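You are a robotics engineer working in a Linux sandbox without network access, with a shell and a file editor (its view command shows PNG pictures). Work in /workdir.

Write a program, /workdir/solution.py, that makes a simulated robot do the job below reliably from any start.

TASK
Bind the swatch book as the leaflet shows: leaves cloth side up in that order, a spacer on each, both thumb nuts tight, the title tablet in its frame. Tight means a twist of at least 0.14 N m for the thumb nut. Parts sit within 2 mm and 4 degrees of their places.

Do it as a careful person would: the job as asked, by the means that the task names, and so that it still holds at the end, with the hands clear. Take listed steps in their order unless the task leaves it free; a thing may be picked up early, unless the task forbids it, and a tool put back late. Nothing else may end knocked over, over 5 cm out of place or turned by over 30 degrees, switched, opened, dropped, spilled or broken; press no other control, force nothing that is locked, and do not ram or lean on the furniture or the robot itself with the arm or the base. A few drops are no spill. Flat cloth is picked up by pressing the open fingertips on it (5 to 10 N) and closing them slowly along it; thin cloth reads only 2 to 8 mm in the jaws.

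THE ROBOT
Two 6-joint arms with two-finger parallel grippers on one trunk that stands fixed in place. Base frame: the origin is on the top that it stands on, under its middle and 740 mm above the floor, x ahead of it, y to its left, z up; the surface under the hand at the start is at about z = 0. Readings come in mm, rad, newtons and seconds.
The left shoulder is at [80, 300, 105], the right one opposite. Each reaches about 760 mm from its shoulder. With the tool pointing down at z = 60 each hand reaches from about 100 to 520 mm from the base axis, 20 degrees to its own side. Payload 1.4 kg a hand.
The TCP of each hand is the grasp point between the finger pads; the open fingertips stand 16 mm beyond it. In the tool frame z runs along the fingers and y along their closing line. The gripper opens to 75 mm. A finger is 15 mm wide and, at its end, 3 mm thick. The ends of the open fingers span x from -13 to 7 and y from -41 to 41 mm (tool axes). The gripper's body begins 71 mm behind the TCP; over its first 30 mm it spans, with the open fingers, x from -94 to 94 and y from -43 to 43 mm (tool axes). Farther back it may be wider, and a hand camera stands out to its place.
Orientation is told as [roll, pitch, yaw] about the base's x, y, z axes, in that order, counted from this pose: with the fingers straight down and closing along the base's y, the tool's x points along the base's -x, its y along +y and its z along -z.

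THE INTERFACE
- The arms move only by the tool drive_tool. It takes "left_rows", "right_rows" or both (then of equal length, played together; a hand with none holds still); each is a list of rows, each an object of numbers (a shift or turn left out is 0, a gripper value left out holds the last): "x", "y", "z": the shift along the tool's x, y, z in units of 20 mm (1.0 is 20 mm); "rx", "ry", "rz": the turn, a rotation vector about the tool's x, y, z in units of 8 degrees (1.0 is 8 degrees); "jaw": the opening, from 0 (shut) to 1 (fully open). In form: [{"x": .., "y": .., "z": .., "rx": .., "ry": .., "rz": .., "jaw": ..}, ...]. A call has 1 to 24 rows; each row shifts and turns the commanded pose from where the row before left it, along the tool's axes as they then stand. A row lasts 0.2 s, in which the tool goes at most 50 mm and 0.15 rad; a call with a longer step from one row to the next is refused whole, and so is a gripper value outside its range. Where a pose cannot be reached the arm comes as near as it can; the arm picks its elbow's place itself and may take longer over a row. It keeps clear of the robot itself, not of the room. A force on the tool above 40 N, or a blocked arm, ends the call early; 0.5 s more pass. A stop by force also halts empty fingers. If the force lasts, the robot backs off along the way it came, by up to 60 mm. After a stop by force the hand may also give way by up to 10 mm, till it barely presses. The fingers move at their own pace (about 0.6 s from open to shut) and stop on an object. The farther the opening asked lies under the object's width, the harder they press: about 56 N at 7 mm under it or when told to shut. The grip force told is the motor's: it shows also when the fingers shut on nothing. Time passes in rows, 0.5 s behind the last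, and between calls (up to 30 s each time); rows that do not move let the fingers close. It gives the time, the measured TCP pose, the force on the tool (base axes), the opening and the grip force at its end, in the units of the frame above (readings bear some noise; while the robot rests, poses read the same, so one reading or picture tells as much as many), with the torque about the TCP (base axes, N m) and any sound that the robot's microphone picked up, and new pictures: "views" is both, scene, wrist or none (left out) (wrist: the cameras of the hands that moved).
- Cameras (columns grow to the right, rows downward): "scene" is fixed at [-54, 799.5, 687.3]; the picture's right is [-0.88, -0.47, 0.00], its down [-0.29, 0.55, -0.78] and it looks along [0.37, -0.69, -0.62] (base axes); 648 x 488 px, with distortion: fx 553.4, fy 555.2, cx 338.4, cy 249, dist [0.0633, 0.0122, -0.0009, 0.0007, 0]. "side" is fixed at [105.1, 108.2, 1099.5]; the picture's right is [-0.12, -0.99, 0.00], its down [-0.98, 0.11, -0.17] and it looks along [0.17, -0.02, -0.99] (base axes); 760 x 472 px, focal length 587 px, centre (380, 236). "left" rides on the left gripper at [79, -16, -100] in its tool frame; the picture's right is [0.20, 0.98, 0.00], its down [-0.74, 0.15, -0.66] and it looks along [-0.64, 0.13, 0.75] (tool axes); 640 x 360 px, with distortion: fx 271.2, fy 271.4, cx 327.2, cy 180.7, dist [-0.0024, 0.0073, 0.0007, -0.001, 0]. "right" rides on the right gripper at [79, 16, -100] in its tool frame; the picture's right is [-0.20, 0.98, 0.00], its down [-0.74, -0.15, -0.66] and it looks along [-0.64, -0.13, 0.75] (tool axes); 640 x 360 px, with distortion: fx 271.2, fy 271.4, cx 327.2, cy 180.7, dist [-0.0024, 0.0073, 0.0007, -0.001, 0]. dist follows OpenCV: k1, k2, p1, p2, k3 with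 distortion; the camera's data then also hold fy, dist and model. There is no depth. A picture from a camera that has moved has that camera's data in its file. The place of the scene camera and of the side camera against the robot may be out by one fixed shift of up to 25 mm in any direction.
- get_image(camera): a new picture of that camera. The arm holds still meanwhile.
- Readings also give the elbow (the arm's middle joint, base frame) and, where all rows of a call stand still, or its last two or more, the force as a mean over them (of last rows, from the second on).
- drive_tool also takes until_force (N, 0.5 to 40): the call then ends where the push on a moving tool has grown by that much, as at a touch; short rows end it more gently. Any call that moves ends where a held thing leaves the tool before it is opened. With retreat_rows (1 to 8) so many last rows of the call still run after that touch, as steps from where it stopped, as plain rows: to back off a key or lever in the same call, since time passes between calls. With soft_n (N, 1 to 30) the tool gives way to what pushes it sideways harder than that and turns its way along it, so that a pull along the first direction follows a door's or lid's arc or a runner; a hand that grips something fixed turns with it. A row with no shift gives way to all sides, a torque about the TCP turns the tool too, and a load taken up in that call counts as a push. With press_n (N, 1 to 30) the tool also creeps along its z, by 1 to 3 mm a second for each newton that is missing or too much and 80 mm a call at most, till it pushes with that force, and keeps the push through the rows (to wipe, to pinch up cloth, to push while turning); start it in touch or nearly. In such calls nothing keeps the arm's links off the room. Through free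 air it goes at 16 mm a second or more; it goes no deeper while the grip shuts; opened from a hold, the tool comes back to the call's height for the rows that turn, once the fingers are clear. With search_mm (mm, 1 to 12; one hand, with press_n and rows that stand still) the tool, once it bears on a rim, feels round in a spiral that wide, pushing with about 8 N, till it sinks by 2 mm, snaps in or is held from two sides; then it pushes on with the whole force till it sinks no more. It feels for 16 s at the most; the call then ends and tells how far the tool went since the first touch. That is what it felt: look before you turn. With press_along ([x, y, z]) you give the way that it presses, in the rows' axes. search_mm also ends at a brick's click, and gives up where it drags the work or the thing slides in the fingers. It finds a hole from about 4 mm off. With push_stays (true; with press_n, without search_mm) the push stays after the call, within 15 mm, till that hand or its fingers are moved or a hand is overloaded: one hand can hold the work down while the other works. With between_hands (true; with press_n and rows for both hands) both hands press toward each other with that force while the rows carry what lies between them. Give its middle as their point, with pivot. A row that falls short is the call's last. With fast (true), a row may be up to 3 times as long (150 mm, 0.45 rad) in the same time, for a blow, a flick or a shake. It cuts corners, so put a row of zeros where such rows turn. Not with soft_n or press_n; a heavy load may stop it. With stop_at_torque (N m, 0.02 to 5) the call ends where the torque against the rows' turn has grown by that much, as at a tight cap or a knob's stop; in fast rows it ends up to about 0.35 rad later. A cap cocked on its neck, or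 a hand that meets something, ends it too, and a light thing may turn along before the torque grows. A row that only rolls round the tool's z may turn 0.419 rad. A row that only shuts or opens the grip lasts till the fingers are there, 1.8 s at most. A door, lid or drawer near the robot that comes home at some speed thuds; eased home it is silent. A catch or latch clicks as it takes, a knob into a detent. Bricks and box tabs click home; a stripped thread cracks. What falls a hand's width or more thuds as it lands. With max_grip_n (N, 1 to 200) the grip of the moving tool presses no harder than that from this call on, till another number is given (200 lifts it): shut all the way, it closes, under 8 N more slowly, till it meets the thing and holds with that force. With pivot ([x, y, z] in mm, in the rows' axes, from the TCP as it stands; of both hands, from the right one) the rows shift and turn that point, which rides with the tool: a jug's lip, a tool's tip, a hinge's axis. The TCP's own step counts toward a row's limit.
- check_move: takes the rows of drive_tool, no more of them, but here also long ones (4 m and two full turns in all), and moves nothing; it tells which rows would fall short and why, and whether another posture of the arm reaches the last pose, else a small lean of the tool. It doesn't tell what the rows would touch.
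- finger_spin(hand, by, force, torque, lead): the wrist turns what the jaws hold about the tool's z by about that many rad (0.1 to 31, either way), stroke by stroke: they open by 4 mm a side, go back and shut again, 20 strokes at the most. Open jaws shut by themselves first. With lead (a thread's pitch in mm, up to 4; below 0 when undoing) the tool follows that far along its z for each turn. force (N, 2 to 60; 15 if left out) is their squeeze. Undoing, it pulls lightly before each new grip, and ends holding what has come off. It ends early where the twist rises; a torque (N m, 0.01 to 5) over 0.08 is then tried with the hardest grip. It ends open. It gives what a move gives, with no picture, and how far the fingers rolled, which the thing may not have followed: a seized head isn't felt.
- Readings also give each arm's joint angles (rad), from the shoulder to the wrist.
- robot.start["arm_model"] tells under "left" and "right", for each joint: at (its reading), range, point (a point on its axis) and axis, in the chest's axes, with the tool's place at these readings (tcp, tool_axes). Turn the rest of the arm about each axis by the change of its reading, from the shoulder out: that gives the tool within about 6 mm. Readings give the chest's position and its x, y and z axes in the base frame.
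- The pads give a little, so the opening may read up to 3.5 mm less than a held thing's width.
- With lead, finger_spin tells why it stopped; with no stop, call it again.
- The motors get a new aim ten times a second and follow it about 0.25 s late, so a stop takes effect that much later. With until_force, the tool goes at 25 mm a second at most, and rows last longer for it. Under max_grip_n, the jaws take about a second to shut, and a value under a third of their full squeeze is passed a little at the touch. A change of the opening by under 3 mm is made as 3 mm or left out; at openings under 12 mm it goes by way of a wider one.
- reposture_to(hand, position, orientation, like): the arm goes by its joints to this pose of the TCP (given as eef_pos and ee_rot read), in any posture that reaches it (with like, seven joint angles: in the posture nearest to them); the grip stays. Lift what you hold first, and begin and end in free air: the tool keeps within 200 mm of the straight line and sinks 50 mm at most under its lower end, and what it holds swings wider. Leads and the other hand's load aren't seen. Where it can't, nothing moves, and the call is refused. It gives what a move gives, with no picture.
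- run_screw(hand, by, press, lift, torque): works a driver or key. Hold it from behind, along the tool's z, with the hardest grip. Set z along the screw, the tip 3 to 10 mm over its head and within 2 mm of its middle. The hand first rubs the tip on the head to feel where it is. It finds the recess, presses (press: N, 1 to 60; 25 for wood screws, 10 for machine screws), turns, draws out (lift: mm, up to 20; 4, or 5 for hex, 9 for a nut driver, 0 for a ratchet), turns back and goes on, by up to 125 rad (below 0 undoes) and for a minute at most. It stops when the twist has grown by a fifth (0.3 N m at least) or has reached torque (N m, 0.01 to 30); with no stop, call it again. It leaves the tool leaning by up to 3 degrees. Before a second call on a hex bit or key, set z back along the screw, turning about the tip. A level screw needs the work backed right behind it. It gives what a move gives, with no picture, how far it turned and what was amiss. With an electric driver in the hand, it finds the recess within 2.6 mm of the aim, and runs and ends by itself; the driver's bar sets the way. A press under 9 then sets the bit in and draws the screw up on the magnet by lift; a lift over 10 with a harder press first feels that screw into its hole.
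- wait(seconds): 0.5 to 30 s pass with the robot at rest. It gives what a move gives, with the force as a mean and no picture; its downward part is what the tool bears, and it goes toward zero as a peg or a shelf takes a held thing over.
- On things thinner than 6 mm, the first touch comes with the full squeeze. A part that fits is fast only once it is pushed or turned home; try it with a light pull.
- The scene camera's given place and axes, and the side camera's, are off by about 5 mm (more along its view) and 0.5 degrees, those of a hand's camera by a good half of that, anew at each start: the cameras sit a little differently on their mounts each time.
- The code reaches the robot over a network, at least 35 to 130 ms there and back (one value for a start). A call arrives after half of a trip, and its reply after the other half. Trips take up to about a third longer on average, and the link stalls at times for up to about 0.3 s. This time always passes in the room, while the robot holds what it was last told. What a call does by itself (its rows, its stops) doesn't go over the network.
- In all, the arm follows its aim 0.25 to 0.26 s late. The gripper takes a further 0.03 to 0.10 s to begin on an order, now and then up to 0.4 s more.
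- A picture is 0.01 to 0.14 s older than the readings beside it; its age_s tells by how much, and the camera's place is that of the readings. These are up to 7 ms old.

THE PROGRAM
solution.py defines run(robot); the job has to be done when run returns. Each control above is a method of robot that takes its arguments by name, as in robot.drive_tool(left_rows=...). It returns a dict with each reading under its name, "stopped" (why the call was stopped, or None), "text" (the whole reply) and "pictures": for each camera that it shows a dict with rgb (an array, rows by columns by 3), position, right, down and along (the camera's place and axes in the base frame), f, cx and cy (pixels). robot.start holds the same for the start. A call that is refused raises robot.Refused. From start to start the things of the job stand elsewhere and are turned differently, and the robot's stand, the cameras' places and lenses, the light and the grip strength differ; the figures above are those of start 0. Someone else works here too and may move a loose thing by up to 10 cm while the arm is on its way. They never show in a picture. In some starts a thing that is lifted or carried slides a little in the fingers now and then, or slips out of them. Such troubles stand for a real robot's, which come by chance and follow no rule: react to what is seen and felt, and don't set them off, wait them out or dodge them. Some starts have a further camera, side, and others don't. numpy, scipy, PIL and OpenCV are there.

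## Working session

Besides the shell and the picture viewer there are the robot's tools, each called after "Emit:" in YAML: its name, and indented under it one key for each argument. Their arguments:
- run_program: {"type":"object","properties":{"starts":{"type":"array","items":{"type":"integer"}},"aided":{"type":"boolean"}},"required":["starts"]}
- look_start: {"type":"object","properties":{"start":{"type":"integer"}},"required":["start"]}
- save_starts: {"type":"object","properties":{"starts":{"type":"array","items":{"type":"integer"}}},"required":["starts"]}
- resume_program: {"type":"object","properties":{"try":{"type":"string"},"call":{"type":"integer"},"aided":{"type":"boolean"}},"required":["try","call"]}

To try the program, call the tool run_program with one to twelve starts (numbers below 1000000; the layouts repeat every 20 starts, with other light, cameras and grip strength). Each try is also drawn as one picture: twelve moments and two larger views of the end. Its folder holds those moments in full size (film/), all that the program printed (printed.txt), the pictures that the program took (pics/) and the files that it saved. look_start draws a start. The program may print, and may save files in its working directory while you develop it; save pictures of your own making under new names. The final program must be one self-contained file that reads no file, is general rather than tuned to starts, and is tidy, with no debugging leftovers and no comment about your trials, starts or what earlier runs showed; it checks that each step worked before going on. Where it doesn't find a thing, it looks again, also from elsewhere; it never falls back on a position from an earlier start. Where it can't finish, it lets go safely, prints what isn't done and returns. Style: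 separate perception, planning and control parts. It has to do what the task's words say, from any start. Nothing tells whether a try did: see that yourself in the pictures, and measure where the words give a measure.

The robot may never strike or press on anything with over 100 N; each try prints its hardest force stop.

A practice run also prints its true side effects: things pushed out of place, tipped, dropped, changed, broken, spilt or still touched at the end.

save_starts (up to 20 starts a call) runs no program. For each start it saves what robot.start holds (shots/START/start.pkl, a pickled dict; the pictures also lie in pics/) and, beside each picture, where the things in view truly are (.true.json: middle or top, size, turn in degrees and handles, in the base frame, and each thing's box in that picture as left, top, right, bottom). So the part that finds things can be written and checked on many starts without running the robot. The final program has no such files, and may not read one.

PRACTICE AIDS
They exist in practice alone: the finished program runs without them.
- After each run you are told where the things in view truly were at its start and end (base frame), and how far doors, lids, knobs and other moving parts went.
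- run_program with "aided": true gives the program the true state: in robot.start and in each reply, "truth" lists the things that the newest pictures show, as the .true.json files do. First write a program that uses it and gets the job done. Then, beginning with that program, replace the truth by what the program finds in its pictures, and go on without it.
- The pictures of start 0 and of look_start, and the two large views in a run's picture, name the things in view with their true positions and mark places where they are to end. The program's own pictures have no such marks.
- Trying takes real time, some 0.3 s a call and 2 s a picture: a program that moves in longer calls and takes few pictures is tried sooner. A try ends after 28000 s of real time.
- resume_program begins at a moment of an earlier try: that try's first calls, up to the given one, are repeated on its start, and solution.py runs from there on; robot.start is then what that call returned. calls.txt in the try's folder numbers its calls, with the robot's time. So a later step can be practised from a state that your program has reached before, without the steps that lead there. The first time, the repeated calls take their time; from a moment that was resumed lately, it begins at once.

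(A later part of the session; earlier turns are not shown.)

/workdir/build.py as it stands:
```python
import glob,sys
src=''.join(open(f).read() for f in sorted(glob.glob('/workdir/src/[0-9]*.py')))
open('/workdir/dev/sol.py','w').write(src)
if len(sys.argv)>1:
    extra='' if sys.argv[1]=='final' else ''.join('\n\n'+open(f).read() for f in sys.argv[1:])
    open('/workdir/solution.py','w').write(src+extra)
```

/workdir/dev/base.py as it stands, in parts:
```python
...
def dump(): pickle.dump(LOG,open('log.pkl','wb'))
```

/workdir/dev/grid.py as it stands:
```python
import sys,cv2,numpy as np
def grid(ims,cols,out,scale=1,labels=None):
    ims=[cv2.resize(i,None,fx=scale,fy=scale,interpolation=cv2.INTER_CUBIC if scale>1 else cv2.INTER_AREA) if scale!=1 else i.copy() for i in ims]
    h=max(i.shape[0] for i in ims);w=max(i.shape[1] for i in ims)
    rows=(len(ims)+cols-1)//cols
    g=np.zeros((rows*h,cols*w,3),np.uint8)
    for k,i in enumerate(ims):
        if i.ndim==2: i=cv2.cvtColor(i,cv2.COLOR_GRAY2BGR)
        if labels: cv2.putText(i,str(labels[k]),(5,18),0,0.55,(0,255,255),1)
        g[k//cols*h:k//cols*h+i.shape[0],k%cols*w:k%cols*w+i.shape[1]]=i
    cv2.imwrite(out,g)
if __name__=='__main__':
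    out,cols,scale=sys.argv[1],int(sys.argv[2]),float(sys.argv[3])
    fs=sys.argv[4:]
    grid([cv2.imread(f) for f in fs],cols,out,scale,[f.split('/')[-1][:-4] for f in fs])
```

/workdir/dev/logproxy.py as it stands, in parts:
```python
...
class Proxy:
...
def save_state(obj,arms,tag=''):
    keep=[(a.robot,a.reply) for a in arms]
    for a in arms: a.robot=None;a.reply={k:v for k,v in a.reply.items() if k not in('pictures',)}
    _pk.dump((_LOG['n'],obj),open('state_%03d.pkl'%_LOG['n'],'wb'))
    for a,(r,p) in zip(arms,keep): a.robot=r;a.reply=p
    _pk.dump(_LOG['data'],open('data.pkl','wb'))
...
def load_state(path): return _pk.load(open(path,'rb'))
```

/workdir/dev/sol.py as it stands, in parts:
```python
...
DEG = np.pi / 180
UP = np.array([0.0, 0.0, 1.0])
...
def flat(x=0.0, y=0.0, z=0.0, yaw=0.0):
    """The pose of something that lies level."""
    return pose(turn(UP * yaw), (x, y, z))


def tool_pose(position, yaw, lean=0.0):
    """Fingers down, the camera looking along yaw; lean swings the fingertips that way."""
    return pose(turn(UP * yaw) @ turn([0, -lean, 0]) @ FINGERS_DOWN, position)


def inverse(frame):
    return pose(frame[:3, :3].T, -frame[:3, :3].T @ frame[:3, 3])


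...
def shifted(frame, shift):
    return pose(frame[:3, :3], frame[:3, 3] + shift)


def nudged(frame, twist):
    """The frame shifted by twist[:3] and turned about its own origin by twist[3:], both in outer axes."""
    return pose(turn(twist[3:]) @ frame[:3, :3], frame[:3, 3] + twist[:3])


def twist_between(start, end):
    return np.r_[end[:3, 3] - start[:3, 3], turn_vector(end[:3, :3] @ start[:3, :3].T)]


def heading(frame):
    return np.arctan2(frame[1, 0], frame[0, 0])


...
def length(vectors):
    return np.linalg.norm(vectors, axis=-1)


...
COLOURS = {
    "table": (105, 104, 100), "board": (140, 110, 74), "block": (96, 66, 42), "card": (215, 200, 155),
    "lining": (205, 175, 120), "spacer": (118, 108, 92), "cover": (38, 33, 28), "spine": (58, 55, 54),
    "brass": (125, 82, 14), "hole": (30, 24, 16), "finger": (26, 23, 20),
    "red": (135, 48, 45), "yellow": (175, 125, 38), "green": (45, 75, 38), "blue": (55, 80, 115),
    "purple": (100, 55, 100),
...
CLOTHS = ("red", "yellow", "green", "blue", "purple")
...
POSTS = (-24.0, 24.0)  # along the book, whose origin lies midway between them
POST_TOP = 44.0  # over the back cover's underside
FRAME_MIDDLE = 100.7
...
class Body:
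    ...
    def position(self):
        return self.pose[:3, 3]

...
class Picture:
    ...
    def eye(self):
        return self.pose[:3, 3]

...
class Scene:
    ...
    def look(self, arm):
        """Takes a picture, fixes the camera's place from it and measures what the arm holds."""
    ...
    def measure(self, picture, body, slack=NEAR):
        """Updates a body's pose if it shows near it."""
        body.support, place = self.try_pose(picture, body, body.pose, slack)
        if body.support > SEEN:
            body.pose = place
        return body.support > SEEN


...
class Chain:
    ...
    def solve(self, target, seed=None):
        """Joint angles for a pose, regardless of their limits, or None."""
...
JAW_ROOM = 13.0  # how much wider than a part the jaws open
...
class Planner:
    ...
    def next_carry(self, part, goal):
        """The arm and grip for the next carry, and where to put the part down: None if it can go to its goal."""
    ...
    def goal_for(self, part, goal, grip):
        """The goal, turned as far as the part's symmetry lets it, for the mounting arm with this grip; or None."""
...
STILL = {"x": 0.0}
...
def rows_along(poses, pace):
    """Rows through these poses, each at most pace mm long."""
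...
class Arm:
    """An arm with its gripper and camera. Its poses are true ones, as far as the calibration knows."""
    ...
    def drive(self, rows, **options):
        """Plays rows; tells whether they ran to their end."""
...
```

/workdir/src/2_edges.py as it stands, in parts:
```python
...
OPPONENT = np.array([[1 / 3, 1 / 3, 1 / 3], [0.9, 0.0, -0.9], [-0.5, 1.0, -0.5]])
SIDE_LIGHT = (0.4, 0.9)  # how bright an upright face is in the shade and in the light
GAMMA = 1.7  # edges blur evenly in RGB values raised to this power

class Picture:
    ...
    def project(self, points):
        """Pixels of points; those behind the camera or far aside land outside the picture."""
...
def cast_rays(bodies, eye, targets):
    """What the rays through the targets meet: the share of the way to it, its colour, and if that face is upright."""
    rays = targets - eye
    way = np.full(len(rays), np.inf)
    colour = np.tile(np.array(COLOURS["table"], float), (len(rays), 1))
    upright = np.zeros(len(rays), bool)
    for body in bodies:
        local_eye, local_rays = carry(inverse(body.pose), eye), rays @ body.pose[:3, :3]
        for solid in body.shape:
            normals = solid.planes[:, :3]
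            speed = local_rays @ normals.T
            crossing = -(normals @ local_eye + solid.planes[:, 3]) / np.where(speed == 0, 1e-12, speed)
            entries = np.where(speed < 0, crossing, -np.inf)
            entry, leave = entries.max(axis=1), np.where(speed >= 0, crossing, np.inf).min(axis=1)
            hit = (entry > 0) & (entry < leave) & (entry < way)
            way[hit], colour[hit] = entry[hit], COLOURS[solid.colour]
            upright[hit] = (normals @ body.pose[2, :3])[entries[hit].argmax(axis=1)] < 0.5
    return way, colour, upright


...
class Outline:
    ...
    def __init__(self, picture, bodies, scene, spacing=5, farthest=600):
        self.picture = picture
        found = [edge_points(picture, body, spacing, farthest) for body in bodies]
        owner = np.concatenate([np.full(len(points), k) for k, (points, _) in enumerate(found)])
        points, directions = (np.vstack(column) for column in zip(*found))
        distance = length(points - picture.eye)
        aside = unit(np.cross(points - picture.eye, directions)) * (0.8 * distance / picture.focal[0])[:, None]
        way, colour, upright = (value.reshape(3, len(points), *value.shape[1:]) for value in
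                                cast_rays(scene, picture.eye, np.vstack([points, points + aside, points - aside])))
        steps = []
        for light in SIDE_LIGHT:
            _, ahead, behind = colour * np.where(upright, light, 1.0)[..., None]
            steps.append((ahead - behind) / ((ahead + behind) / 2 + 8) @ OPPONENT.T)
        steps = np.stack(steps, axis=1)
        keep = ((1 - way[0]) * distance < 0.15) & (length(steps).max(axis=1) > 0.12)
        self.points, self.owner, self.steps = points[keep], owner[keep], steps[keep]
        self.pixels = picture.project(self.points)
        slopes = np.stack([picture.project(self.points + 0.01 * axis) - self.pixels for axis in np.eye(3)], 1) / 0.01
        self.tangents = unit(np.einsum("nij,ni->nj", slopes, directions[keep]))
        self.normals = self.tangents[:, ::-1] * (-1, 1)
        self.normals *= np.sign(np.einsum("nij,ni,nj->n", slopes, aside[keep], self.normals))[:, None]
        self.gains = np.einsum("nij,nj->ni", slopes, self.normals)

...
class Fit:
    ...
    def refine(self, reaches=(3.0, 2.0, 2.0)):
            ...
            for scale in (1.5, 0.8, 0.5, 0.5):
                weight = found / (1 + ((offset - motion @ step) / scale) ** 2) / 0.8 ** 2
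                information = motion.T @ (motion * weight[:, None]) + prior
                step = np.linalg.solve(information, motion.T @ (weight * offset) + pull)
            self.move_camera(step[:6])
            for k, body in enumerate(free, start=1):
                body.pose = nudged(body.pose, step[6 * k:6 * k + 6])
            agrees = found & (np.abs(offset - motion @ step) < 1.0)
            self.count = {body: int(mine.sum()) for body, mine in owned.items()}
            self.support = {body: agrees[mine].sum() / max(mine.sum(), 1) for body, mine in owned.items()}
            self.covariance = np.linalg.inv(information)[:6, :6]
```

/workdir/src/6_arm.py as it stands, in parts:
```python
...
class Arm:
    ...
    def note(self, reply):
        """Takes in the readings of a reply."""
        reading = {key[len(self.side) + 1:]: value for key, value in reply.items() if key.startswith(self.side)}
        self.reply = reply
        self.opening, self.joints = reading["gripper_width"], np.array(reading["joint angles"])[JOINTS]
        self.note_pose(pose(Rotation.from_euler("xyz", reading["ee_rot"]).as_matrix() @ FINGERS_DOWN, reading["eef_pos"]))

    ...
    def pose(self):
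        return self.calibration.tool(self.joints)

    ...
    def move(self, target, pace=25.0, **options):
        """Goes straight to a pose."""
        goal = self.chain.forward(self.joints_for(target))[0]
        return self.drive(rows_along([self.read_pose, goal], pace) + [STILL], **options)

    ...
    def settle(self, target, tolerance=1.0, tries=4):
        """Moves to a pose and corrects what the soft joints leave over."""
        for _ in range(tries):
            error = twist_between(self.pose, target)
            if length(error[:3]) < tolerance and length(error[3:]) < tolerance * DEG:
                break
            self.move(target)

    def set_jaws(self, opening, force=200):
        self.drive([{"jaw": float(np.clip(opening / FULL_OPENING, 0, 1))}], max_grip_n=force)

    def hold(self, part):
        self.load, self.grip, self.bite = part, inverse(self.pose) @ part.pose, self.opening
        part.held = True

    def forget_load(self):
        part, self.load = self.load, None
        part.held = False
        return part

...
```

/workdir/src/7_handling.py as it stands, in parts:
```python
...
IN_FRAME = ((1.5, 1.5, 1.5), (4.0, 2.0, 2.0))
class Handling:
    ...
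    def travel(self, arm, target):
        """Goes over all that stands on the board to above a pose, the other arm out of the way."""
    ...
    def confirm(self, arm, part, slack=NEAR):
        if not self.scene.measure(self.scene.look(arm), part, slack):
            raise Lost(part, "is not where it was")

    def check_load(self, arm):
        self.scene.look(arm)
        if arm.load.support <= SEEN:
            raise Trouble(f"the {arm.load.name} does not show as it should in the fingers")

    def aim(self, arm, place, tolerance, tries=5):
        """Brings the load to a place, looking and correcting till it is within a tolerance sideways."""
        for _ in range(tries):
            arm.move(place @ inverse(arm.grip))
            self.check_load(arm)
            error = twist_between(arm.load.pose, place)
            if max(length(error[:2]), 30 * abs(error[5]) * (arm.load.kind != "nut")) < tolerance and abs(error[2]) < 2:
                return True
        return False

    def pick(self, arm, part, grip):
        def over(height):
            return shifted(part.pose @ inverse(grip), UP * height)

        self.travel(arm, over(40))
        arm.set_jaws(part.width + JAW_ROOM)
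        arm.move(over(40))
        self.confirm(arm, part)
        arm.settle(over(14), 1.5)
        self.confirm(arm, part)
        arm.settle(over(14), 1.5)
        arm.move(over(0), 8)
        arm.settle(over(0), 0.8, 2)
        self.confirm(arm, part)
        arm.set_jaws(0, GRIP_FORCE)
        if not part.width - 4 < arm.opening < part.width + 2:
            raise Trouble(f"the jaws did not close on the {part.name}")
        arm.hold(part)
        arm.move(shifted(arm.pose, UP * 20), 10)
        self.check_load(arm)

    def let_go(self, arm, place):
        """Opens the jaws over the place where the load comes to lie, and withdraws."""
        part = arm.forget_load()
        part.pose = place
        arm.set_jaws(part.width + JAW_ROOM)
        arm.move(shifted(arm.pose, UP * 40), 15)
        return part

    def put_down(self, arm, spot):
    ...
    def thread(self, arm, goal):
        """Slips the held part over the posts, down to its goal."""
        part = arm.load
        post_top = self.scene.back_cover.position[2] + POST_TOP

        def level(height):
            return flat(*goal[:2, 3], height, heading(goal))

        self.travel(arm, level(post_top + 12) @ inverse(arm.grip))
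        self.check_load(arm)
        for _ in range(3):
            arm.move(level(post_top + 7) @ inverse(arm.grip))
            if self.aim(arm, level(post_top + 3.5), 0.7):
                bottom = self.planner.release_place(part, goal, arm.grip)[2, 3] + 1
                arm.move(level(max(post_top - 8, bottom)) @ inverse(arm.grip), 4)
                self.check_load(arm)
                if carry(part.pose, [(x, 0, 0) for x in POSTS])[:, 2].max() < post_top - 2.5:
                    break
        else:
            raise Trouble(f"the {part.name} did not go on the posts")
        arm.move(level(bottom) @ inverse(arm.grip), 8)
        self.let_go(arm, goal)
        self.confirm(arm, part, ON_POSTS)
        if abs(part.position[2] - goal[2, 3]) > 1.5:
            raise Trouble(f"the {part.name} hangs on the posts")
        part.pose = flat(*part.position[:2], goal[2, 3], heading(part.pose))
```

```bash
cd /workdir && grep -E "==|load|measure|jaws" runs/010_start0/printed.txt | cut -c1-190 | head -70; python dev/grid.py v/a.png 2 0.6 runs/010_start0/o{308,311,316,318}.jpg
```

```text
22 == pick right red leaf t 17.0
      measure red leaf sup 0.98 [ 353.  -215.7   14.     0.    -0.     0.3] d [-0.03 -0.74  0.01  0.   -0.02  0.31] mid [ 410.  -215.4   16.8] TRUE [410.0, -215.0, 17.0] yaw 0.0 tilt 0
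      measure red leaf sup 0.95 [ 352.7 -215.9   14.     0.    -0.     0.2] d [-0.32 -0.16  0.    0.    0.   -0.11] mid [ 409.7 -215.7   16.8] TRUE [410.0, -215.0, 17.0] yaw 0.0 tilt 0
      measure red leaf sup 0.94 [ 352.6 -215.8   14.     0.    -0.     0.2] d [-0.07  0.14  0.02 -0.   -0.01 -0.03] mid [ 409.6 -215.6   16.8] TRUE [410.0, -215.0, 17.0] yaw 0.0 tilt 0
      jaws 34 53.4 32.7
      load red leaf sup 0.91 [ 351.4 -215.1   31.2    0.4    0.2   -0.2] dgrip [ 0.01  1.04 -0.25 -0.38 -0.2   0.36] mid [ 408.4 -215.4   33.7] TRUE [409.0, -215.0, 33.0] yaw 0.0 tilt 0
36 == put_down right red leaf t 43.4
      load red leaf sup 0.95 [226.9  45.4  30.5   0.2  -0.8 -60. ] dgrip [ 0.   -0.03 -0.01  0.04 -0.04  0.02] mid [255.4  -4.   34. ] TRUE [256.0, -4.0, 33.0] yaw -60.0 tilt 1
      measure red leaf sup 0.93 [225.8  49.6   6.   -0.    0.  -59.9] d [-0.78  0.24  0.01  0.    0.    0.07] mid [254.4   0.3   8.8] TRUE [254.0, 0.0, 9.0] yaw -60.0 tilt 0
47 == pick left red leaf t 30.8
      measure red leaf sup 0.97 [225.8  49.5   6.   -0.    0.  -60.3] d [-0.01 -0.12  0.01 -0.    0.   -0.39] mid [254.   -0.    8.8] TRUE [254.0, 0.0, 9.0] yaw -60.0 tilt 0
      measure red leaf sup 0.87 [225.8  49.4   6.   -0.   -0.  -60.2] d [ 0.01 -0.06  0.01 -0.01 -0.    0.09] mid [254.1  -0.1   8.8] TRUE [254.0, 0.0, 9.0] yaw -60.0 tilt 0
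      measure red leaf sup 0.79 [225.8  49.4   6.   -0.   -0.  -60.2] d [-0.06 -0.03 -0.   -0.01 -0.   -0.  ] mid [254.1  -0.1   8.8] TRUE [254.0, 0.0, 9.0] yaw -60.0 tilt 0
      jaws 61 52.8 32.7
      load red leaf sup 0.82 [225.3  52.   17.3   0.    0.7 -60.8] dgrip [ 0.11  0.81 -0.28 -0.13 -0.33  0.32] mid [253.1   2.3  19.3] TRUE [253.0, 3.0, 19.0] yaw -61.0 tilt 1
63 == thread left red leaf t 82.0
      load red leaf sup 0.76 [328.7 146.2  72.3   0.   -0.4 -90.2] dgrip [-0.02 -0.04  0.09 -0.15 -0.09  0.03] mid [328.5  89.2  75.4] TRUE [328.0, 89.0, 75.0] yaw -90.0 tilt 0
      load red leaf sup 0.80 [330.1 147.6  51.1  -0.6   0.2 -89.8] dgrip [ 0.12 -0.01 -0.06  0.14 -0.02 -0.  ] mid [330.3  90.6  53.6] TRUE [330.0, 90.0, 53.0] yaw -90.0 tilt 1
      load red leaf sup 0.78 [331.3 147.9  52.   -0.3   0.4 -89.9] dgrip [-0.02  0.01 -0.03  0.15  0.01  0.  ] mid [331.5  90.9  54.4] TRUE [332.0, 91.0, 54.0] yaw -90.0 tilt 1
      load red leaf sup 0.79 [330.  147.7  54.    0.3  -0.  -89.9] dgrip [ 0.02 -0.01 -0.01 -0.1  -0.02  0.01] mid [330.1  90.7  56.7] TRUE [330.0, 91.0, 56.0] yaw -90.0 tilt 1
      load red leaf sup 0.81 [330.  147.9  54.5   0.1   0.  -89.8] dgrip [ 0.01  0.    0.01  0.1   0.01 -0.01] mid [330.2  90.8  57.2] TRUE [330.0, 91.0, 56.0] yaw -90.0 tilt 1
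      load red leaf sup 0.82 [330.5 147.3  54.3   0.1   0.1 -90.1] dgrip [ 0.02 -0.   -0.01  0.   -0.    0.  ] mid [330.4  90.3  57. ] TRUE [330.0, 90.0, 56.0] yaw -90.0 tilt 1
      load red leaf sup 0.82 [329.7 146.6  44.3  -0.   -0.1 -90.3] dgrip [ 0.02  0.03 -0.03  0.02  0.1  -0.06] mid [329.4  89.6  47.2] TRUE [329.0, 89.0, 46.0] yaw -90.0 tilt 0
      measure red leaf sup 0.96 [329.5 146.4  10.6  -0.2  -0.1 -90. ] d [-0.46 -0.62  0.09 -0.09  0.21  0.05] mid [329.6  89.4  13.4] TRUE [330.0, 89.0, 13.0] yaw -90.0 tilt 0
83 == pick left spacer t 102.7
      measure spacer sup 0.77 [254.9 470.3  14.    0.   -0.  -89.8] d [-0.09  0.3  -0.   -0.   -0.    0.19] mid [254.9 470.3  15.5] TRUE [255.0, 470.0, 16.0] yaw -90.0 tilt 0
      measure spacer sup 0.82 [254.9 470.3  14.    0.   -0.  -90. ] d [-0.06 -0.04 -0.   -0.   -0.   -0.2 ] mid [254.9 470.3  15.5] TRUE [255.0, 470.0, 16.0] yaw -90.0 tilt 0
      measure spacer sup 0.83 [254.8 470.1  14.    0.   -0.  -89.9] d [-0.02 -0.17  0.    0.    0.    0.11] mid [254.8 470.1  15.5] TRUE [255.0, 470.0, 16.0] yaw -90.0 tilt 0
      jaws 94 53.1 32.8
      load spacer sup 0.78 [254.  469.3  31.5   0.5  -0.7 -90.2] dgrip [-0.42  0.75  0.71  0.5   0.62  0.18] mid [254.  469.4  33. ] TRUE [254.0, 469.0, 34.0] yaw -90.0 tilt 0
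96 == thread left spacer t 118.2
      load spacer sup 0.82 [328.7 150.6  78.   -0.3  -0.6  90.3] dgrip [-0.    0.23 -0.13 -0.07  0.28 -0.21] mid [328.7 150.6  79.5] TRUE [329.0, 151.0, 80.0] yaw 91.0 tilt 1
      load spacer sup 0.87 [330.4 146.3  53.7   0.2   0.3  90. ] dgrip [ 0.04  0.06 -0.41 -0.   -0.53 -0.2 ] mid [330.4 146.4  55.2] TRUE [330.0, 146.0, 55.0] yaw 90.0 tilt 1
      load spacer sup 0.90 [330.5 146.5  53.    0.2   0.2  90.2] dgrip [ 0.05  0.05  0.01  0.06  0.05 -0.1 ] mid [330.5 146.5  54.5] TRUE [330.0, 146.0, 55.0] yaw 90.0 tilt 1
      load spacer sup 0.90 [329.4 147.1  51.9   0.5   0.4  90.2] dgrip [-0.04 -0.04 -0.09  0.12 -0.28 -0.03] mid [329.4 147.1  53.4] TRUE [329.0, 147.0, 53.0] yaw 90.0 tilt 1
      load spacer sup 0.94 [330.3 147.1  43.3  -0.5   0.2  90. ] dgrip [ 0.03 -0.   -0.05 -0.14 -0.02  0.01] mid [330.3 147.1  44.8] TRUE [330.0, 147.0, 45.0] yaw 90.0 tilt 1
      measure spacer sup 0.82 [329.2 147.7  13.4  -0.4  -0.7  89.8] d [-0.75  0.72  0.4   0.65 -0.43 -0.19] mid [329.2 147.7  14.9] TRUE [329.0, 147.0, 14.0] yaw 89.0 tilt 0
113 == pick left yellow leaf t 138.1
      measure yellow leaf sup 0.89 [353.1 305.3  14.   -0.    0.   -0.2] d [ 0.12  0.28 -0.   -0.    0.01 -0.18] mid [410.1 305.1  16.7] TRUE [410.0, 305.0, 17.0] yaw 0.0 tilt 0
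      measure yellow leaf sup 0.84 [353.2 305.3  14.   -0.    0.   -0.3] d [ 0.04 -0.02 -0.   -0.    0.   -0.09] mid [410.2 305.   16.7] TRUE [410.0, 305.0, 17.0] yaw 0.0 tilt 0
      measure yellow leaf sup 0.83 [353.1 305.1  14.   -0.   -0.   -0. ] d [-0.07 -0.17  0.02 -0.01 -0.02  0.24] mid [410.1 305.1  16.8] TRUE [410.0, 305.0, 17.0] yaw 0.0 tilt 0
      jaws 124 53.1 32.5
      load yellow leaf sup 0.75 [351.2 305.9  31.5  -0.3   0.5  -0.6] dgrip [ 0.39  0.71 -0.1   0.11  0.1   0.43] mid [408.2 305.3  33.8] TRUE [408.0, 305.0, 34.0] yaw 0.0 tilt 0
126 == thread left yellow leaf t 152.4
      load yellow leaf sup 0.69 [329.9 146.   77.6   0.3   0.1 -89.7] dgrip [-0.02  0.03  0.02 -0.25 -0.22 -0.15] mid [330.1  89.   80.3] TRUE [330.0, 89.0, 80.0] yaw -90.0 tilt 1
      load yellow leaf sup 0.69 [329.1 146.7  52.7  -0.2   0.1 -90.3] dgrip [-0.03 -0.    0.05 -0.14 -0.05  0.  ] mid [328.8  89.7  55.3] TRUE [329.0, 90.0, 55.0] yaw -90.0 tilt 1
      load yellow leaf sup 0.71 [330.1 147.3  52.6  -0.1   0.1 -90.2] dgrip [ 0.    0.01  0.03 -0.01 -0.02 -0.03] mid [329.9  90.3  55.3] TRUE [330.0, 90.0, 55.0] yaw -90.0 tilt 1
      load yellow leaf sup 0.73 [330.1 147.1  46.3   0.2   0.1 -90. ] dgrip [-0.19 -0.   -0.01  0.02  0.15  0.03] mid [330.1  90.1  48.9] TRUE [330.0, 90.0, 49.0] yaw -90.0 tilt 0
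      measure yellow leaf sup 0.90 [329.5 147.2  15.8  -0.3   0.  -90.1] d [-0.46  0.16 -0.16  0.01  0.3  -0.13] mid [329.4  90.2  18.6] TRUE [329.0, 90.0, 18.0] yaw -90.0 tilt 0
140 == pick left spacer t 168.3
      measure spacer sup 0.92 [255.  360.5  14.   -0.   -0.  -90. ] d [ 0.05  0.5   0.   -0.    0.    0.03] mid [255.  360.5  15.5] TRUE [255.0, 360.0, 16.0] yaw -90.0 tilt 0
      measure spacer sup 0.91 [255.  359.8  14.   -0.   -0.  -90. ] d [-0.07 -0.71  0.   -0.01  0.   -0.01] mid [255.  359.8  15.5] TRUE [255.0, 360.0, 16.0] yaw -90.0 tilt 0
      measure spacer sup 0.93 [254.9 359.9  14.   -0.   -0.  -90. ] d [-0.04  0.12  0.   -0.01  0.   -0.03] mid [254.9 359.9  15.5] TRUE [255.0, 360.0, 16.0] yaw -90.0 tilt 0
      jaws 152 53.1 31.5
      load spacer sup 0.96 [256.1 360.1  33.   -0.4   0.1 -90.1] dgrip [-0.03  1.1  -0.27  0.04  0.02  0.01] mid [256.1 360.1  34.5] TRUE [256.0, 360.0, 35.0] yaw -90.0 tilt 0
154 == thread left spacer t 183.0
      load spacer sup 0.85 [331.6 149.6  77.    0.2   1.1 -90.1] dgrip [-0.08  0.01  0.73  0.14  0.97  0.09] mid [331.6 149.6  78.5] TRUE [331.0, 150.0, 79.0] yaw -90.0 tilt 0
      load spacer sup 0.90 [329.1 147.   52.5  -0.4  -0.2 -89.8] dgrip [-0.03  0.08 -0.1  -0.05 -0.43 -0.18] mid [329.2 147.   54. ] TRUE [329.0, 147.0, 55.0] yaw -90.0 tilt 1
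      load spacer sup 0.88 [329.2 146.9  52.1  -0.5  -0.3 -89.7] dgrip [-0.11  0.03  0.18 -0.03 -0.14 -0.09] mid [329.2 146.9  53.6] TRUE [329.0, 147.0, 54.0] yaw -90.0 tilt 1
      load spacer sup 0.93 [330.7 147.5  52.3  -0.    0.  -90.1] dgrip [-0.01  0.02  0.   -0.07 -0.   -0.01] mid [330.7 147.5  53.8] TRUE [330.0, 148.0, 55.0] yaw -90.0 tilt 0
      load spacer sup 0.92 [330.6 147.8  52.6   0.2   0.3 -90.1] dgrip [ 0.05 -0.05 -0.1  -0.05  0.09  0.13] mid [330.6 147.8  54.1] TRUE [330.0, 148.0, 55.0] yaw -90.0 tilt 0
      load spacer sup 0.90 [329.9 147.4  53.8   0.3  -0.1 -89.8] dgrip [ 0.02  0.03 -0.05 -0.13 -0.01 -0.09] mid [329.9 147.4  55.3] TRUE [330.0, 147.0, 56.0] yaw -90.0 tilt 1
      load spacer sup 0.93 [330.5 146.8  44.8   0.3  -0.6 -89.7] dgrip [ 0.06  0.04 -0.4   0.17 -0.47 -0.07] mid [330.5 146.8  46.3] TRUE [330.0, 147.0, 47.0] yaw -90.0 tilt 1
      measure spacer sup 0.98 [329.6 147.3  18.9   0.3   1.  -90.1] d [-0.41  0.28  0.44  1.05 -0.28 -0.09] mid [329.6 147.3  20.5] TRUE [330.0, 147.0, 19.0] yaw -90.0 tilt 0
174 == pick right green leaf t 67.1
      measure green leaf sup 0.96 [ 352.7 -305.3   14.    -0.    -0.    -0. ] d [-0.29 -0.26  0.01 -0.   -0.01 -0.05] mid [ 409.7 -305.3   16.8] TRUE [410.0, -305.0, 17.0] yaw 0.0 tilt 0
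      measure green leaf sup 0.87 [ 352.9 -305.4   14.    -0.     0.     0.1] d [ 0.23 -0.18 -0.   -0.    0.01  0.19] mid [ 409.9 -305.3   16.7] TRUE [410.0, -305.0, 17.0] yaw 0.0 tilt 0
      measure green leaf sup 0.94 [ 353.2 -305.3   14.    -0.    -0.    -0. ] d [ 0.21  0.18  0.    0.   -0.   -0.15] mid [ 410.2 -305.3   16.8] TRUE [410.0, -305.0, 17.0] yaw 0.0 tilt 0
      jaws 187 53.1 32.0
      load green leaf sup 1.00 [ 354.  -305.1   32.1   -0.1    0.1    0.3] dgrip [ 0.52 -0.26 -0.33  0.08  0.22 -0.25] mid [ 411.  -304.7   34.7] TRUE [411.0, -305.0, 35.0] yaw 0.0 tilt 0
```

View /workdir/v/a.png

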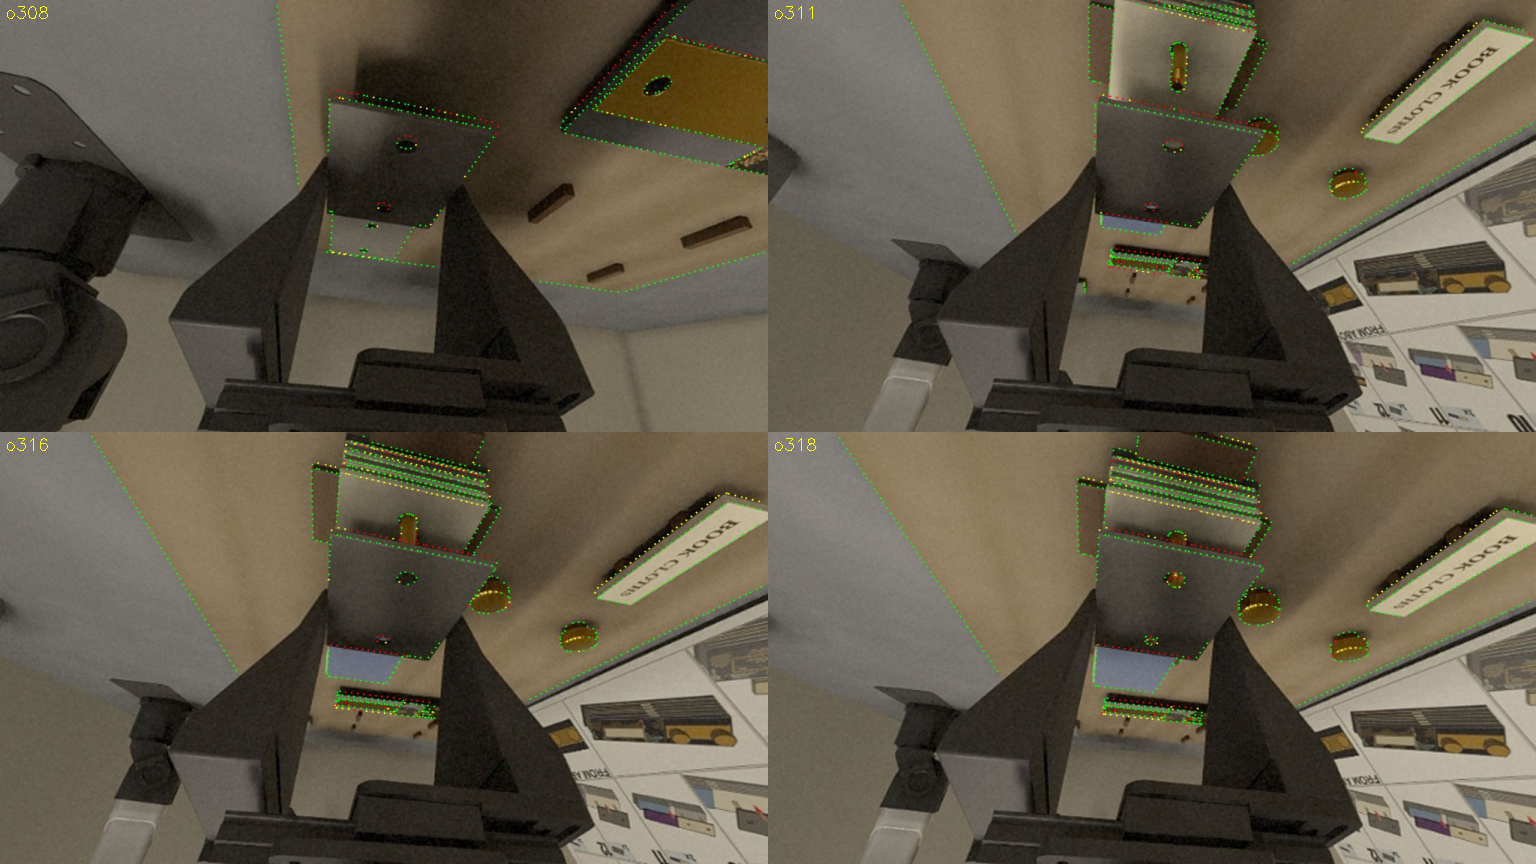

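```bash
cd /workdir && ls runs/010_start0/*.pkl && sed -n '292,296p' runs/010_start0/calls.txt | cut -c1-150 && python - <<'E'
p='src/2_edges.py';s=open(p).read()
s=s.replace('''SIDE_LIGHT = (0.4, 0.9)  # how bright an upright face is in the shade and in the light
''','''LIGHTINGS = ((0.4, 1.0), (0.9, 1.0), (0.7, 0.45))  # how bright upright faces, and a held body, may be
''')
s=s.replace('''    """What the rays through the targets meet: the share of the way to it, its colour, and if that face is upright."""''',
'''    """What the rays through the targets meet: the share of the way to it, its colour, if it is upright and held."""''')
s=s.replace('''    upright = np.zeros(len(rays), bool)
''','''    upright, held = np.zeros((2, len(rays)), bool)
''')
s=s.replace('''            way[hit], colour[hit] = entry[hit], COLOURS[solid.colour]
''','''            way[hit], colour[hit], held[hit] = entry[hit], COLOURS[solid.colour], body.held
''')
s=s.replace("    return way, colour, upright\n","    return way, colour, upright, held\n")
s=s.replace('''        way, colour, upright = (value.reshape(3, len(points), *value.shape[1:]) for value in
                                cast_rays(scene, picture.eye, np.vstack([points, points + aside, points - aside])))
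        steps = []
        for light in SIDE_LIGHT:
            _, ahead, behind = colour * np.where(upright, light, 1.0)[..., None]
''','''        met = cast_rays(scene, picture.eye, np.vstack([points, points + aside, points - aside]))
        way, colour, upright, held = (value.reshape(3, len(points), *value.shape[1:]) for value in met)
        steps = []
        for side_light, hand_light in LIGHTINGS:
            _, ahead, behind = colour * (np.where(upright, side_light, 1.0) * np.where(held, hand_light, 1.0))[..., None]
''')
s=s.replace('''        self.pixels = picture.project(self.points)
''','''        self.sure = length(self.steps).min(axis=1) > 0.15
        self.pixels = picture.project(self.points)
''')
s=s.replace('''            self.count = {body: int(mine.sum()) for body, mine in owned.items()}
            self.support = {body: agrees[mine].sum() / max(mine.sum(), 1) for body, mine in owned.items()}
''','''            for body, mine in owned.items():
                self.count[body] = np.sum(mine & outline.sure)
                self.support[body] = np.sum(mine & outline.sure & agrees) / max(self.count[body], 1)
''')
open(p,'w').write(s)
p='src/6_arm.py';s=open(p).read()
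s=s.replace('''            if length(error[:3]) < tolerance and length(error[3:]) < tolerance * DEG:
''','''            if max(length(error[:2]), abs(error[2]) / 2, length(error[3:]) / DEG) < tolerance:
''')
s=s.replace('''    def hold(self, part):''','''    def spin(self, angle, torque, lead):
        self.note(self.robot.finger_spin(hand=self.side, by=angle, force=20, torque=torque, lead=lead))

    def hold(self, part):''')
open(p,'w').write(s)
p='src/7_handling.py';s=open(p).read()
s=s.replace('''            arm.move(place @ inverse(arm.grip))
            self.check_load(arm)
            error''','''            arm.settle(place @ inverse(arm.grip), 0.8 * tolerance, 5)
            self.check_load(arm)
            error''')
s=s.replace('''        arm.settle(over(0), 0.8, 2)
        self.confirm(arm, part)
''','''        arm.settle(over(0), 0.6, 2)
''')
s=s.replace("level(post_top + 3.5), 0.7)","level(post_top + 3.5), 0.8)")
s+='''
    def screw(self, arm, goal):
        """Sets the held nut on its post and turns it tight."""
        post_top = self.scene.back_cover.position[2] + POST_TOP

        def level(height):
            return flat(*goal[:2, 3], height, heading(goal))

        self.travel(arm, level(post_top + 12) @ inverse(arm.grip))
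        self.check_load(arm)
        arm.move(level(post_top + 7) @ inverse(arm.grip))
        self.aim(arm, level(post_top + 3.5), 0.6)
        arm.move(level(post_top - 3) @ inverse(arm.grip), 3)
        self.check_load(arm)
        nut = arm.forget_load()
        for _ in range(3):
            arm.spin(20, 0.2, 1.25)
            self.scene.measure(self.scene.look(arm), nut, ((0.5, 0.5, 3), (1, 1, 0.01)))
        arm.set_jaws(nut.width + JAW_ROOM)
        arm.move(shifted(arm.pose, UP * 30), 15)
        self.scene.measure(self.scene.look(arm), nut, ((0.5, 0.5, 3), (1, 1, 0.01)))

    def seat(self, arm, goal):
        """Sets the held tablet into its frame."""
        def over(height):
            return shifted(goal, UP * height) @ inverse(arm.grip)

        self.travel(arm, over(25))
        arm.move(over(20))
        self.check_load(arm)
        arm.move(over(9), 10)
        self.aim(arm, shifted(goal, UP * 6), 0.4)
        arm.move(over(0), 2)
        self.check_load(arm)
        self.confirm(arm, self.let_go(arm, goal), IN_FRAME)
'''
open(p,'w').write(s)
E
cat > dev/x4.py <<'E'
def resume(robot,path):
    n,H=load_state(path);robot=Proxy(robot,n)
    for a in H.arms: a.robot=robot
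    return robot,H
def run(robot):
    robot,H=resume(robot,STATE);scene,P,arms=H.scene,H.planner,H.arms
    order=[]
    for c in CLOTHS: order+=[c+' leaf','spacer']
    order+=['front cover','nut','nut','tablet'];h=4.5
    done=sum(p.fitted for p in scene.parts);h+=sum(p.thickness for p in scene.parts if p.fitted)
    try:
      for name in order[done:]:
        part=max([p for p in scene.parts if p.name==name and not p.fitted],key=lambda p:p.position[1])
        goal=scene.back_cover.pose@flat(z=h)
        if name=='nut': goal=goal@flat(POSTS[sum(p.fitted for p in scene.parts if p.name=='nut')])
        if name=='tablet':
            fc=[p for p in scene.parts if p.kind=='front cover'][0];goal=fc.pose@flat(FRAME_MIDDLE,0,4.2)
        while not part.fitted:
            save_state(H,arms)
            arm,grip,spot=P.next_carry(part,goal)
            H.pick(arm,part,grip)
            if spot is not None: H.put_down(arm,spot)
            else: dict(nut=H.screw,tablet=H.seat).get(name,H.thread)(arm,P.goal_for(part,goal,arm.grip));part.fitted=True
        h+=part.thickness
    except Exception: _tb.print_exc(file=_sys.stdout)
    save_state(H,arms)
E
echo "STATE='/workdir/runs/010_start0/state_294.pkl'" > dev/cfg.py; python build.py dev/logproxy.py dev/x4.py dev/cfg.py && python -c "import solution"
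```

```text
runs/010_start0/data.pkl
runs/010_start0/state_022.pkl
runs/010_start0/state_047.pkl
runs/010_start0/state_083.pkl
runs/010_start0/state_113.pkl
runs/010_start0/state_140.pkl
runs/010_start0/state_174.pkl
runs/010_start0/state_200.pkl
runs/010_start0/state_238.pkl
runs/010_start0/state_268.pkl
runs/010_start0/state_294.pkl
runs/010_start0/state_318.pkl
292 347.6 s drive_tool
293 349.0 s drive_tool
294 349.1 s get_image
295 351.1 s drive_tool
296 354.7 s drive_tool
```

Emit:
resume_program:
  try: "010_start0"
  call: 294
  aided: true

```text
start 0: the program ran to its end; ended at 392 s after 40 calls; force stops 0; side effects: sw guard3 is still touched; picture: runs/011_start0/film.png
truly, at the start (base frame, mm): red swatch leaf middle [410.0, -215.0, 17.0], turned 0.0 degrees; card spacer middle [255.0, 470.0, 16.0], turned -90.0 degrees; yellow swatch leaf middle [410.0, 305.0, 17.0], turned 0.0 degrees; card spacer middle [255.0, 360.0, 16.0], turned -90.0 degrees; green swatch leaf middle [410.0, -305.0, 17.0], turned 0.0 degrees; card spacer middle [255.0, 250.0, 16.0], turned -90.0 degrees; blue swatch leaf middle [410.0, 485.0, 17.0], turned 0.0 degrees; card spacer middle [255.0, -180.0, 16.0], turned -90.0 degrees; purple swatch leaf middle [410.0, 395.0, 17.0], turned 0.0 degrees; card spacer middle [255.0, -290.0, 16.0], turned -90.0 degrees; front cover middle [412.0, -125.0, 18.0], turned 0.0 degrees; title tablet middle [455.0, 170.0, 17.0], turned -90.0 degrees; thumb nut middle [472.0, 90.0, 13.0], turned 7.0 degrees; thumb nut middle [391.0, 118.0, 13.0], turned 172.0 degrees; binding board middle [370.0, 90.0, 7.0], turned -90.0 degrees; back cover middle [330.0, 88.0, 28.0], turned -90.0 degrees
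truly, at the end (base frame, mm): red swatch leaf middle [329.0, 90.0, 13.0], turned -90.0 degrees; card spacer middle [329.0, 148.0, 14.0], turned 90.0 degrees; yellow swatch leaf middle [329.0, 90.0, 18.0], turned -90.0 degrees; card spacer middle [330.0, 147.0, 19.0], turned -90.0 degrees; green swatch leaf middle [329.0, 90.0, 24.0], turned -90.0 degrees; card spacer middle [329.0, 147.0, 25.0], turned -90.0 degrees; blue swatch leaf middle [329.0, 91.0, 29.0], turned -90.0 degrees; card spacer middle [330.0, 147.0, 49.0], turned -90.0 degrees; purple swatch leaf middle [410.0, 395.0, 17.0], turned 0.0 degrees; card spacer middle [255.0, -290.0, 16.0], turned -90.0 degrees; front cover middle [412.0, -125.0, 18.0], turned 0.0 degrees; title tablet middle [455.0, 170.0, 17.0], turned -90.0 degrees; thumb nut middle [472.0, 90.0, 13.0], turned 7.0 degrees; thumb nut middle [391.0, 118.0, 13.0], turned 172.0 degrees; back cover middle [330.0, 88.0, 28.0], turned -90.0 degrees; binding board middle [370.0, 90.0, 7.0], turned -90.0 degrees
er sup 0.65 [331.8 145.7  49.9   0.4  -0.2 -89.8] dgrip [-0.11 -0.    0.09 -0.05  0.09 -0.02] mid [331.8 145.7  51.5] TRUE [332.0, 146.0, 51.0] yaw -90.0 tilt 1
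  look 325 left tool [330.4 148.9  64.5] innov [ 0.29  0.12  0.02  0.08  0.04 -0.06] n 669 sup 0.91 t0.5 F [-2.9, 0.1, -1.3]
      load spacer sup 0.61 [330.2 147.4  53.8  -0.1   0.1 -90.4] dgrip [ 0.06  0.02 -0.07  0.01  0.05  0.06] mid [330.2 147.4  55.3] TRUE [330.0, 147.0, 55.0] yaw -90.0 tilt 0
  look 327 left tool [332.2 147.8  60.9] innov [ 0.08  0.16  0.15  0.07  0.02 -0.03] n 692 sup 0.91 t0.4 F [1.0, -0.1, 5.9]
      load spacer sup 0.63 [332.1 146.4  50.1   0.6  -0.3 -89.9] dgrip [ 0.01 -0.03 -0.04 -0.01 -0.03 -0.01] mid [332.1 146.4  51.6] TRUE [332.0, 146.0, 51.0] yaw -90.0 tilt 1
  look 330 left tool [330.7 148.9  63.7] innov [ 0.43  0.44 -0.35  0.15  0.05  0.06] n 672 sup 0.91 t0.4 F [-1.1, 1.3, -1.1]
      load spacer sup 0.62 [330.6 147.6  52.9  -0.2   0.3 -90.2] dgrip [-0.02  0.03  0.02  0.04  0.01 -0.04] mid [330.6 147.6  54.4] TRUE [331.0, 147.0, 54.0] yaw -90.0 tilt 0
  look 332 left tool [330.5 148.3  63.9] innov [ 0.47  0.47 -0.26  0.11  0.05 -0.  ] n 664 sup 0.90 t0.5 F [3.4, -1.4, 0.2]
      load spacer sup 0.62 [330.4 147.1  53.1  -0.1   0.1 -90.3] dgrip [ 0.01 -0.02 -0.03 -0.01 -0.02  0.02] mid [330.4 147.1  54.6] TRUE [330.0, 147.0, 54.0] yaw -90.0 tilt 0
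  look 334 left tool [330.2 148.5  58.8] innov [-0.03 -0.06 -0.01  0.09  0.1  -0.05] n 707 sup 0.90 t0.5 F [3.0, -0.9, 4.7]
      load spacer sup 0.64 [330.1 147.2  48.1   0.1  -0.1 -89.9] dgrip [ 0.02  0.01 -0.01  0.02  0.01 -0.01] mid [330.1 147.2  49.6] TRUE [330.0, 147.0, 49.0] yaw -90.0 tilt 0
Traceback (most recent call last):
  File "solution.py", line 1259, in run
    else: dict(nut=H.screw,tablet=H.seat).get(name,H.thread)(arm,P.goal_for(part,goal,arm.grip));part.fitted=True
          ~~~~~~~~~~~~~~~~~~~~~~~~~~~~~~~~~~~~~~~~~~~~~~~~~~^^^^^^^^^^^^^^^^^^^^^^^^^^^^^^^^^^^^
  File "solution.py", line 1199, in g
    def g(self,*a,**k): return after(f,self,*a,**k)
                               ~~~~~^^^^^^^^^^^^^^^
  File "solution.py", line 1222, in _step
    print(_LOG['n'],'==',_n,arm.side,(arm.load or a[0]).name,'t',arm.reply['t']);return f(self,arm,*a,**k)
                                                                                        ~^^^^^^^^^^^^^^^^^
  File "solution.py", line 1117, in thread
    raise Trouble(f"the {part.name} did not go on the posts")
sol.Trouble: the spacer did not go on the posts
```

```bash
cd /workdir && cat > dev/x5.py <<'E'
def run(robot):
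    robot=Proxy(robot);arm=Arm(robot,'left');rng=np.random.default_rng(0);L=[]
    cmd=[arm.read_pose]
    def go(delta,pace,still=1,jaw=None):
        goal=nudged(cmd[0],delta);rows=rows_along([cmd[0],goal],pace)+[STILL]*still
        if jaw is not None: rows=[{'jaw':jaw}]
        arm.drive(rows);cmd[0]=goal
        L.append(dict(cmd=goal,read=arm.read_pose,q=arm.joints,qc=arm.chain.solve(goal,arm.joints),pace=pace,still=still,jaw=jaw,F=arm.reply['left_contact_force'],t=arm.reply['t']))
    for p,y in (((330,147,110),-90),((353,420,70),0)):
        go(twist_between(cmd[0],tool_pose(p,y*DEG)),25);home=cmd[0]
        for k in range(8): go(np.array([0,0,-2,0,0,0.]),4)
        for k in range(8): go(np.array([0,0,2,0,0,0.]),4)
        for ax in (0,1):
            for s in (1,-1):
                for k in range(5): go(np.eye(6)[ax]*s*1.0,4)
        for k in range(40):
            size=rng.choice([1,3,10]);t=nudged(home,np.r_[rng.normal(0,size,3),rng.normal(0,size*0.2*DEG,3)])
            go(twist_between(cmd[0],t),rng.choice([3,8,25]),rng.choice([0,1,3]))
            if k%8==7: go(np.zeros(6),4,0,rng.uniform(.4,1))
    _pk.dump(L,open('L.pkl','wb'))
E
python build.py dev/logproxy.py dev/x5.py
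```

```text
(no output)
```

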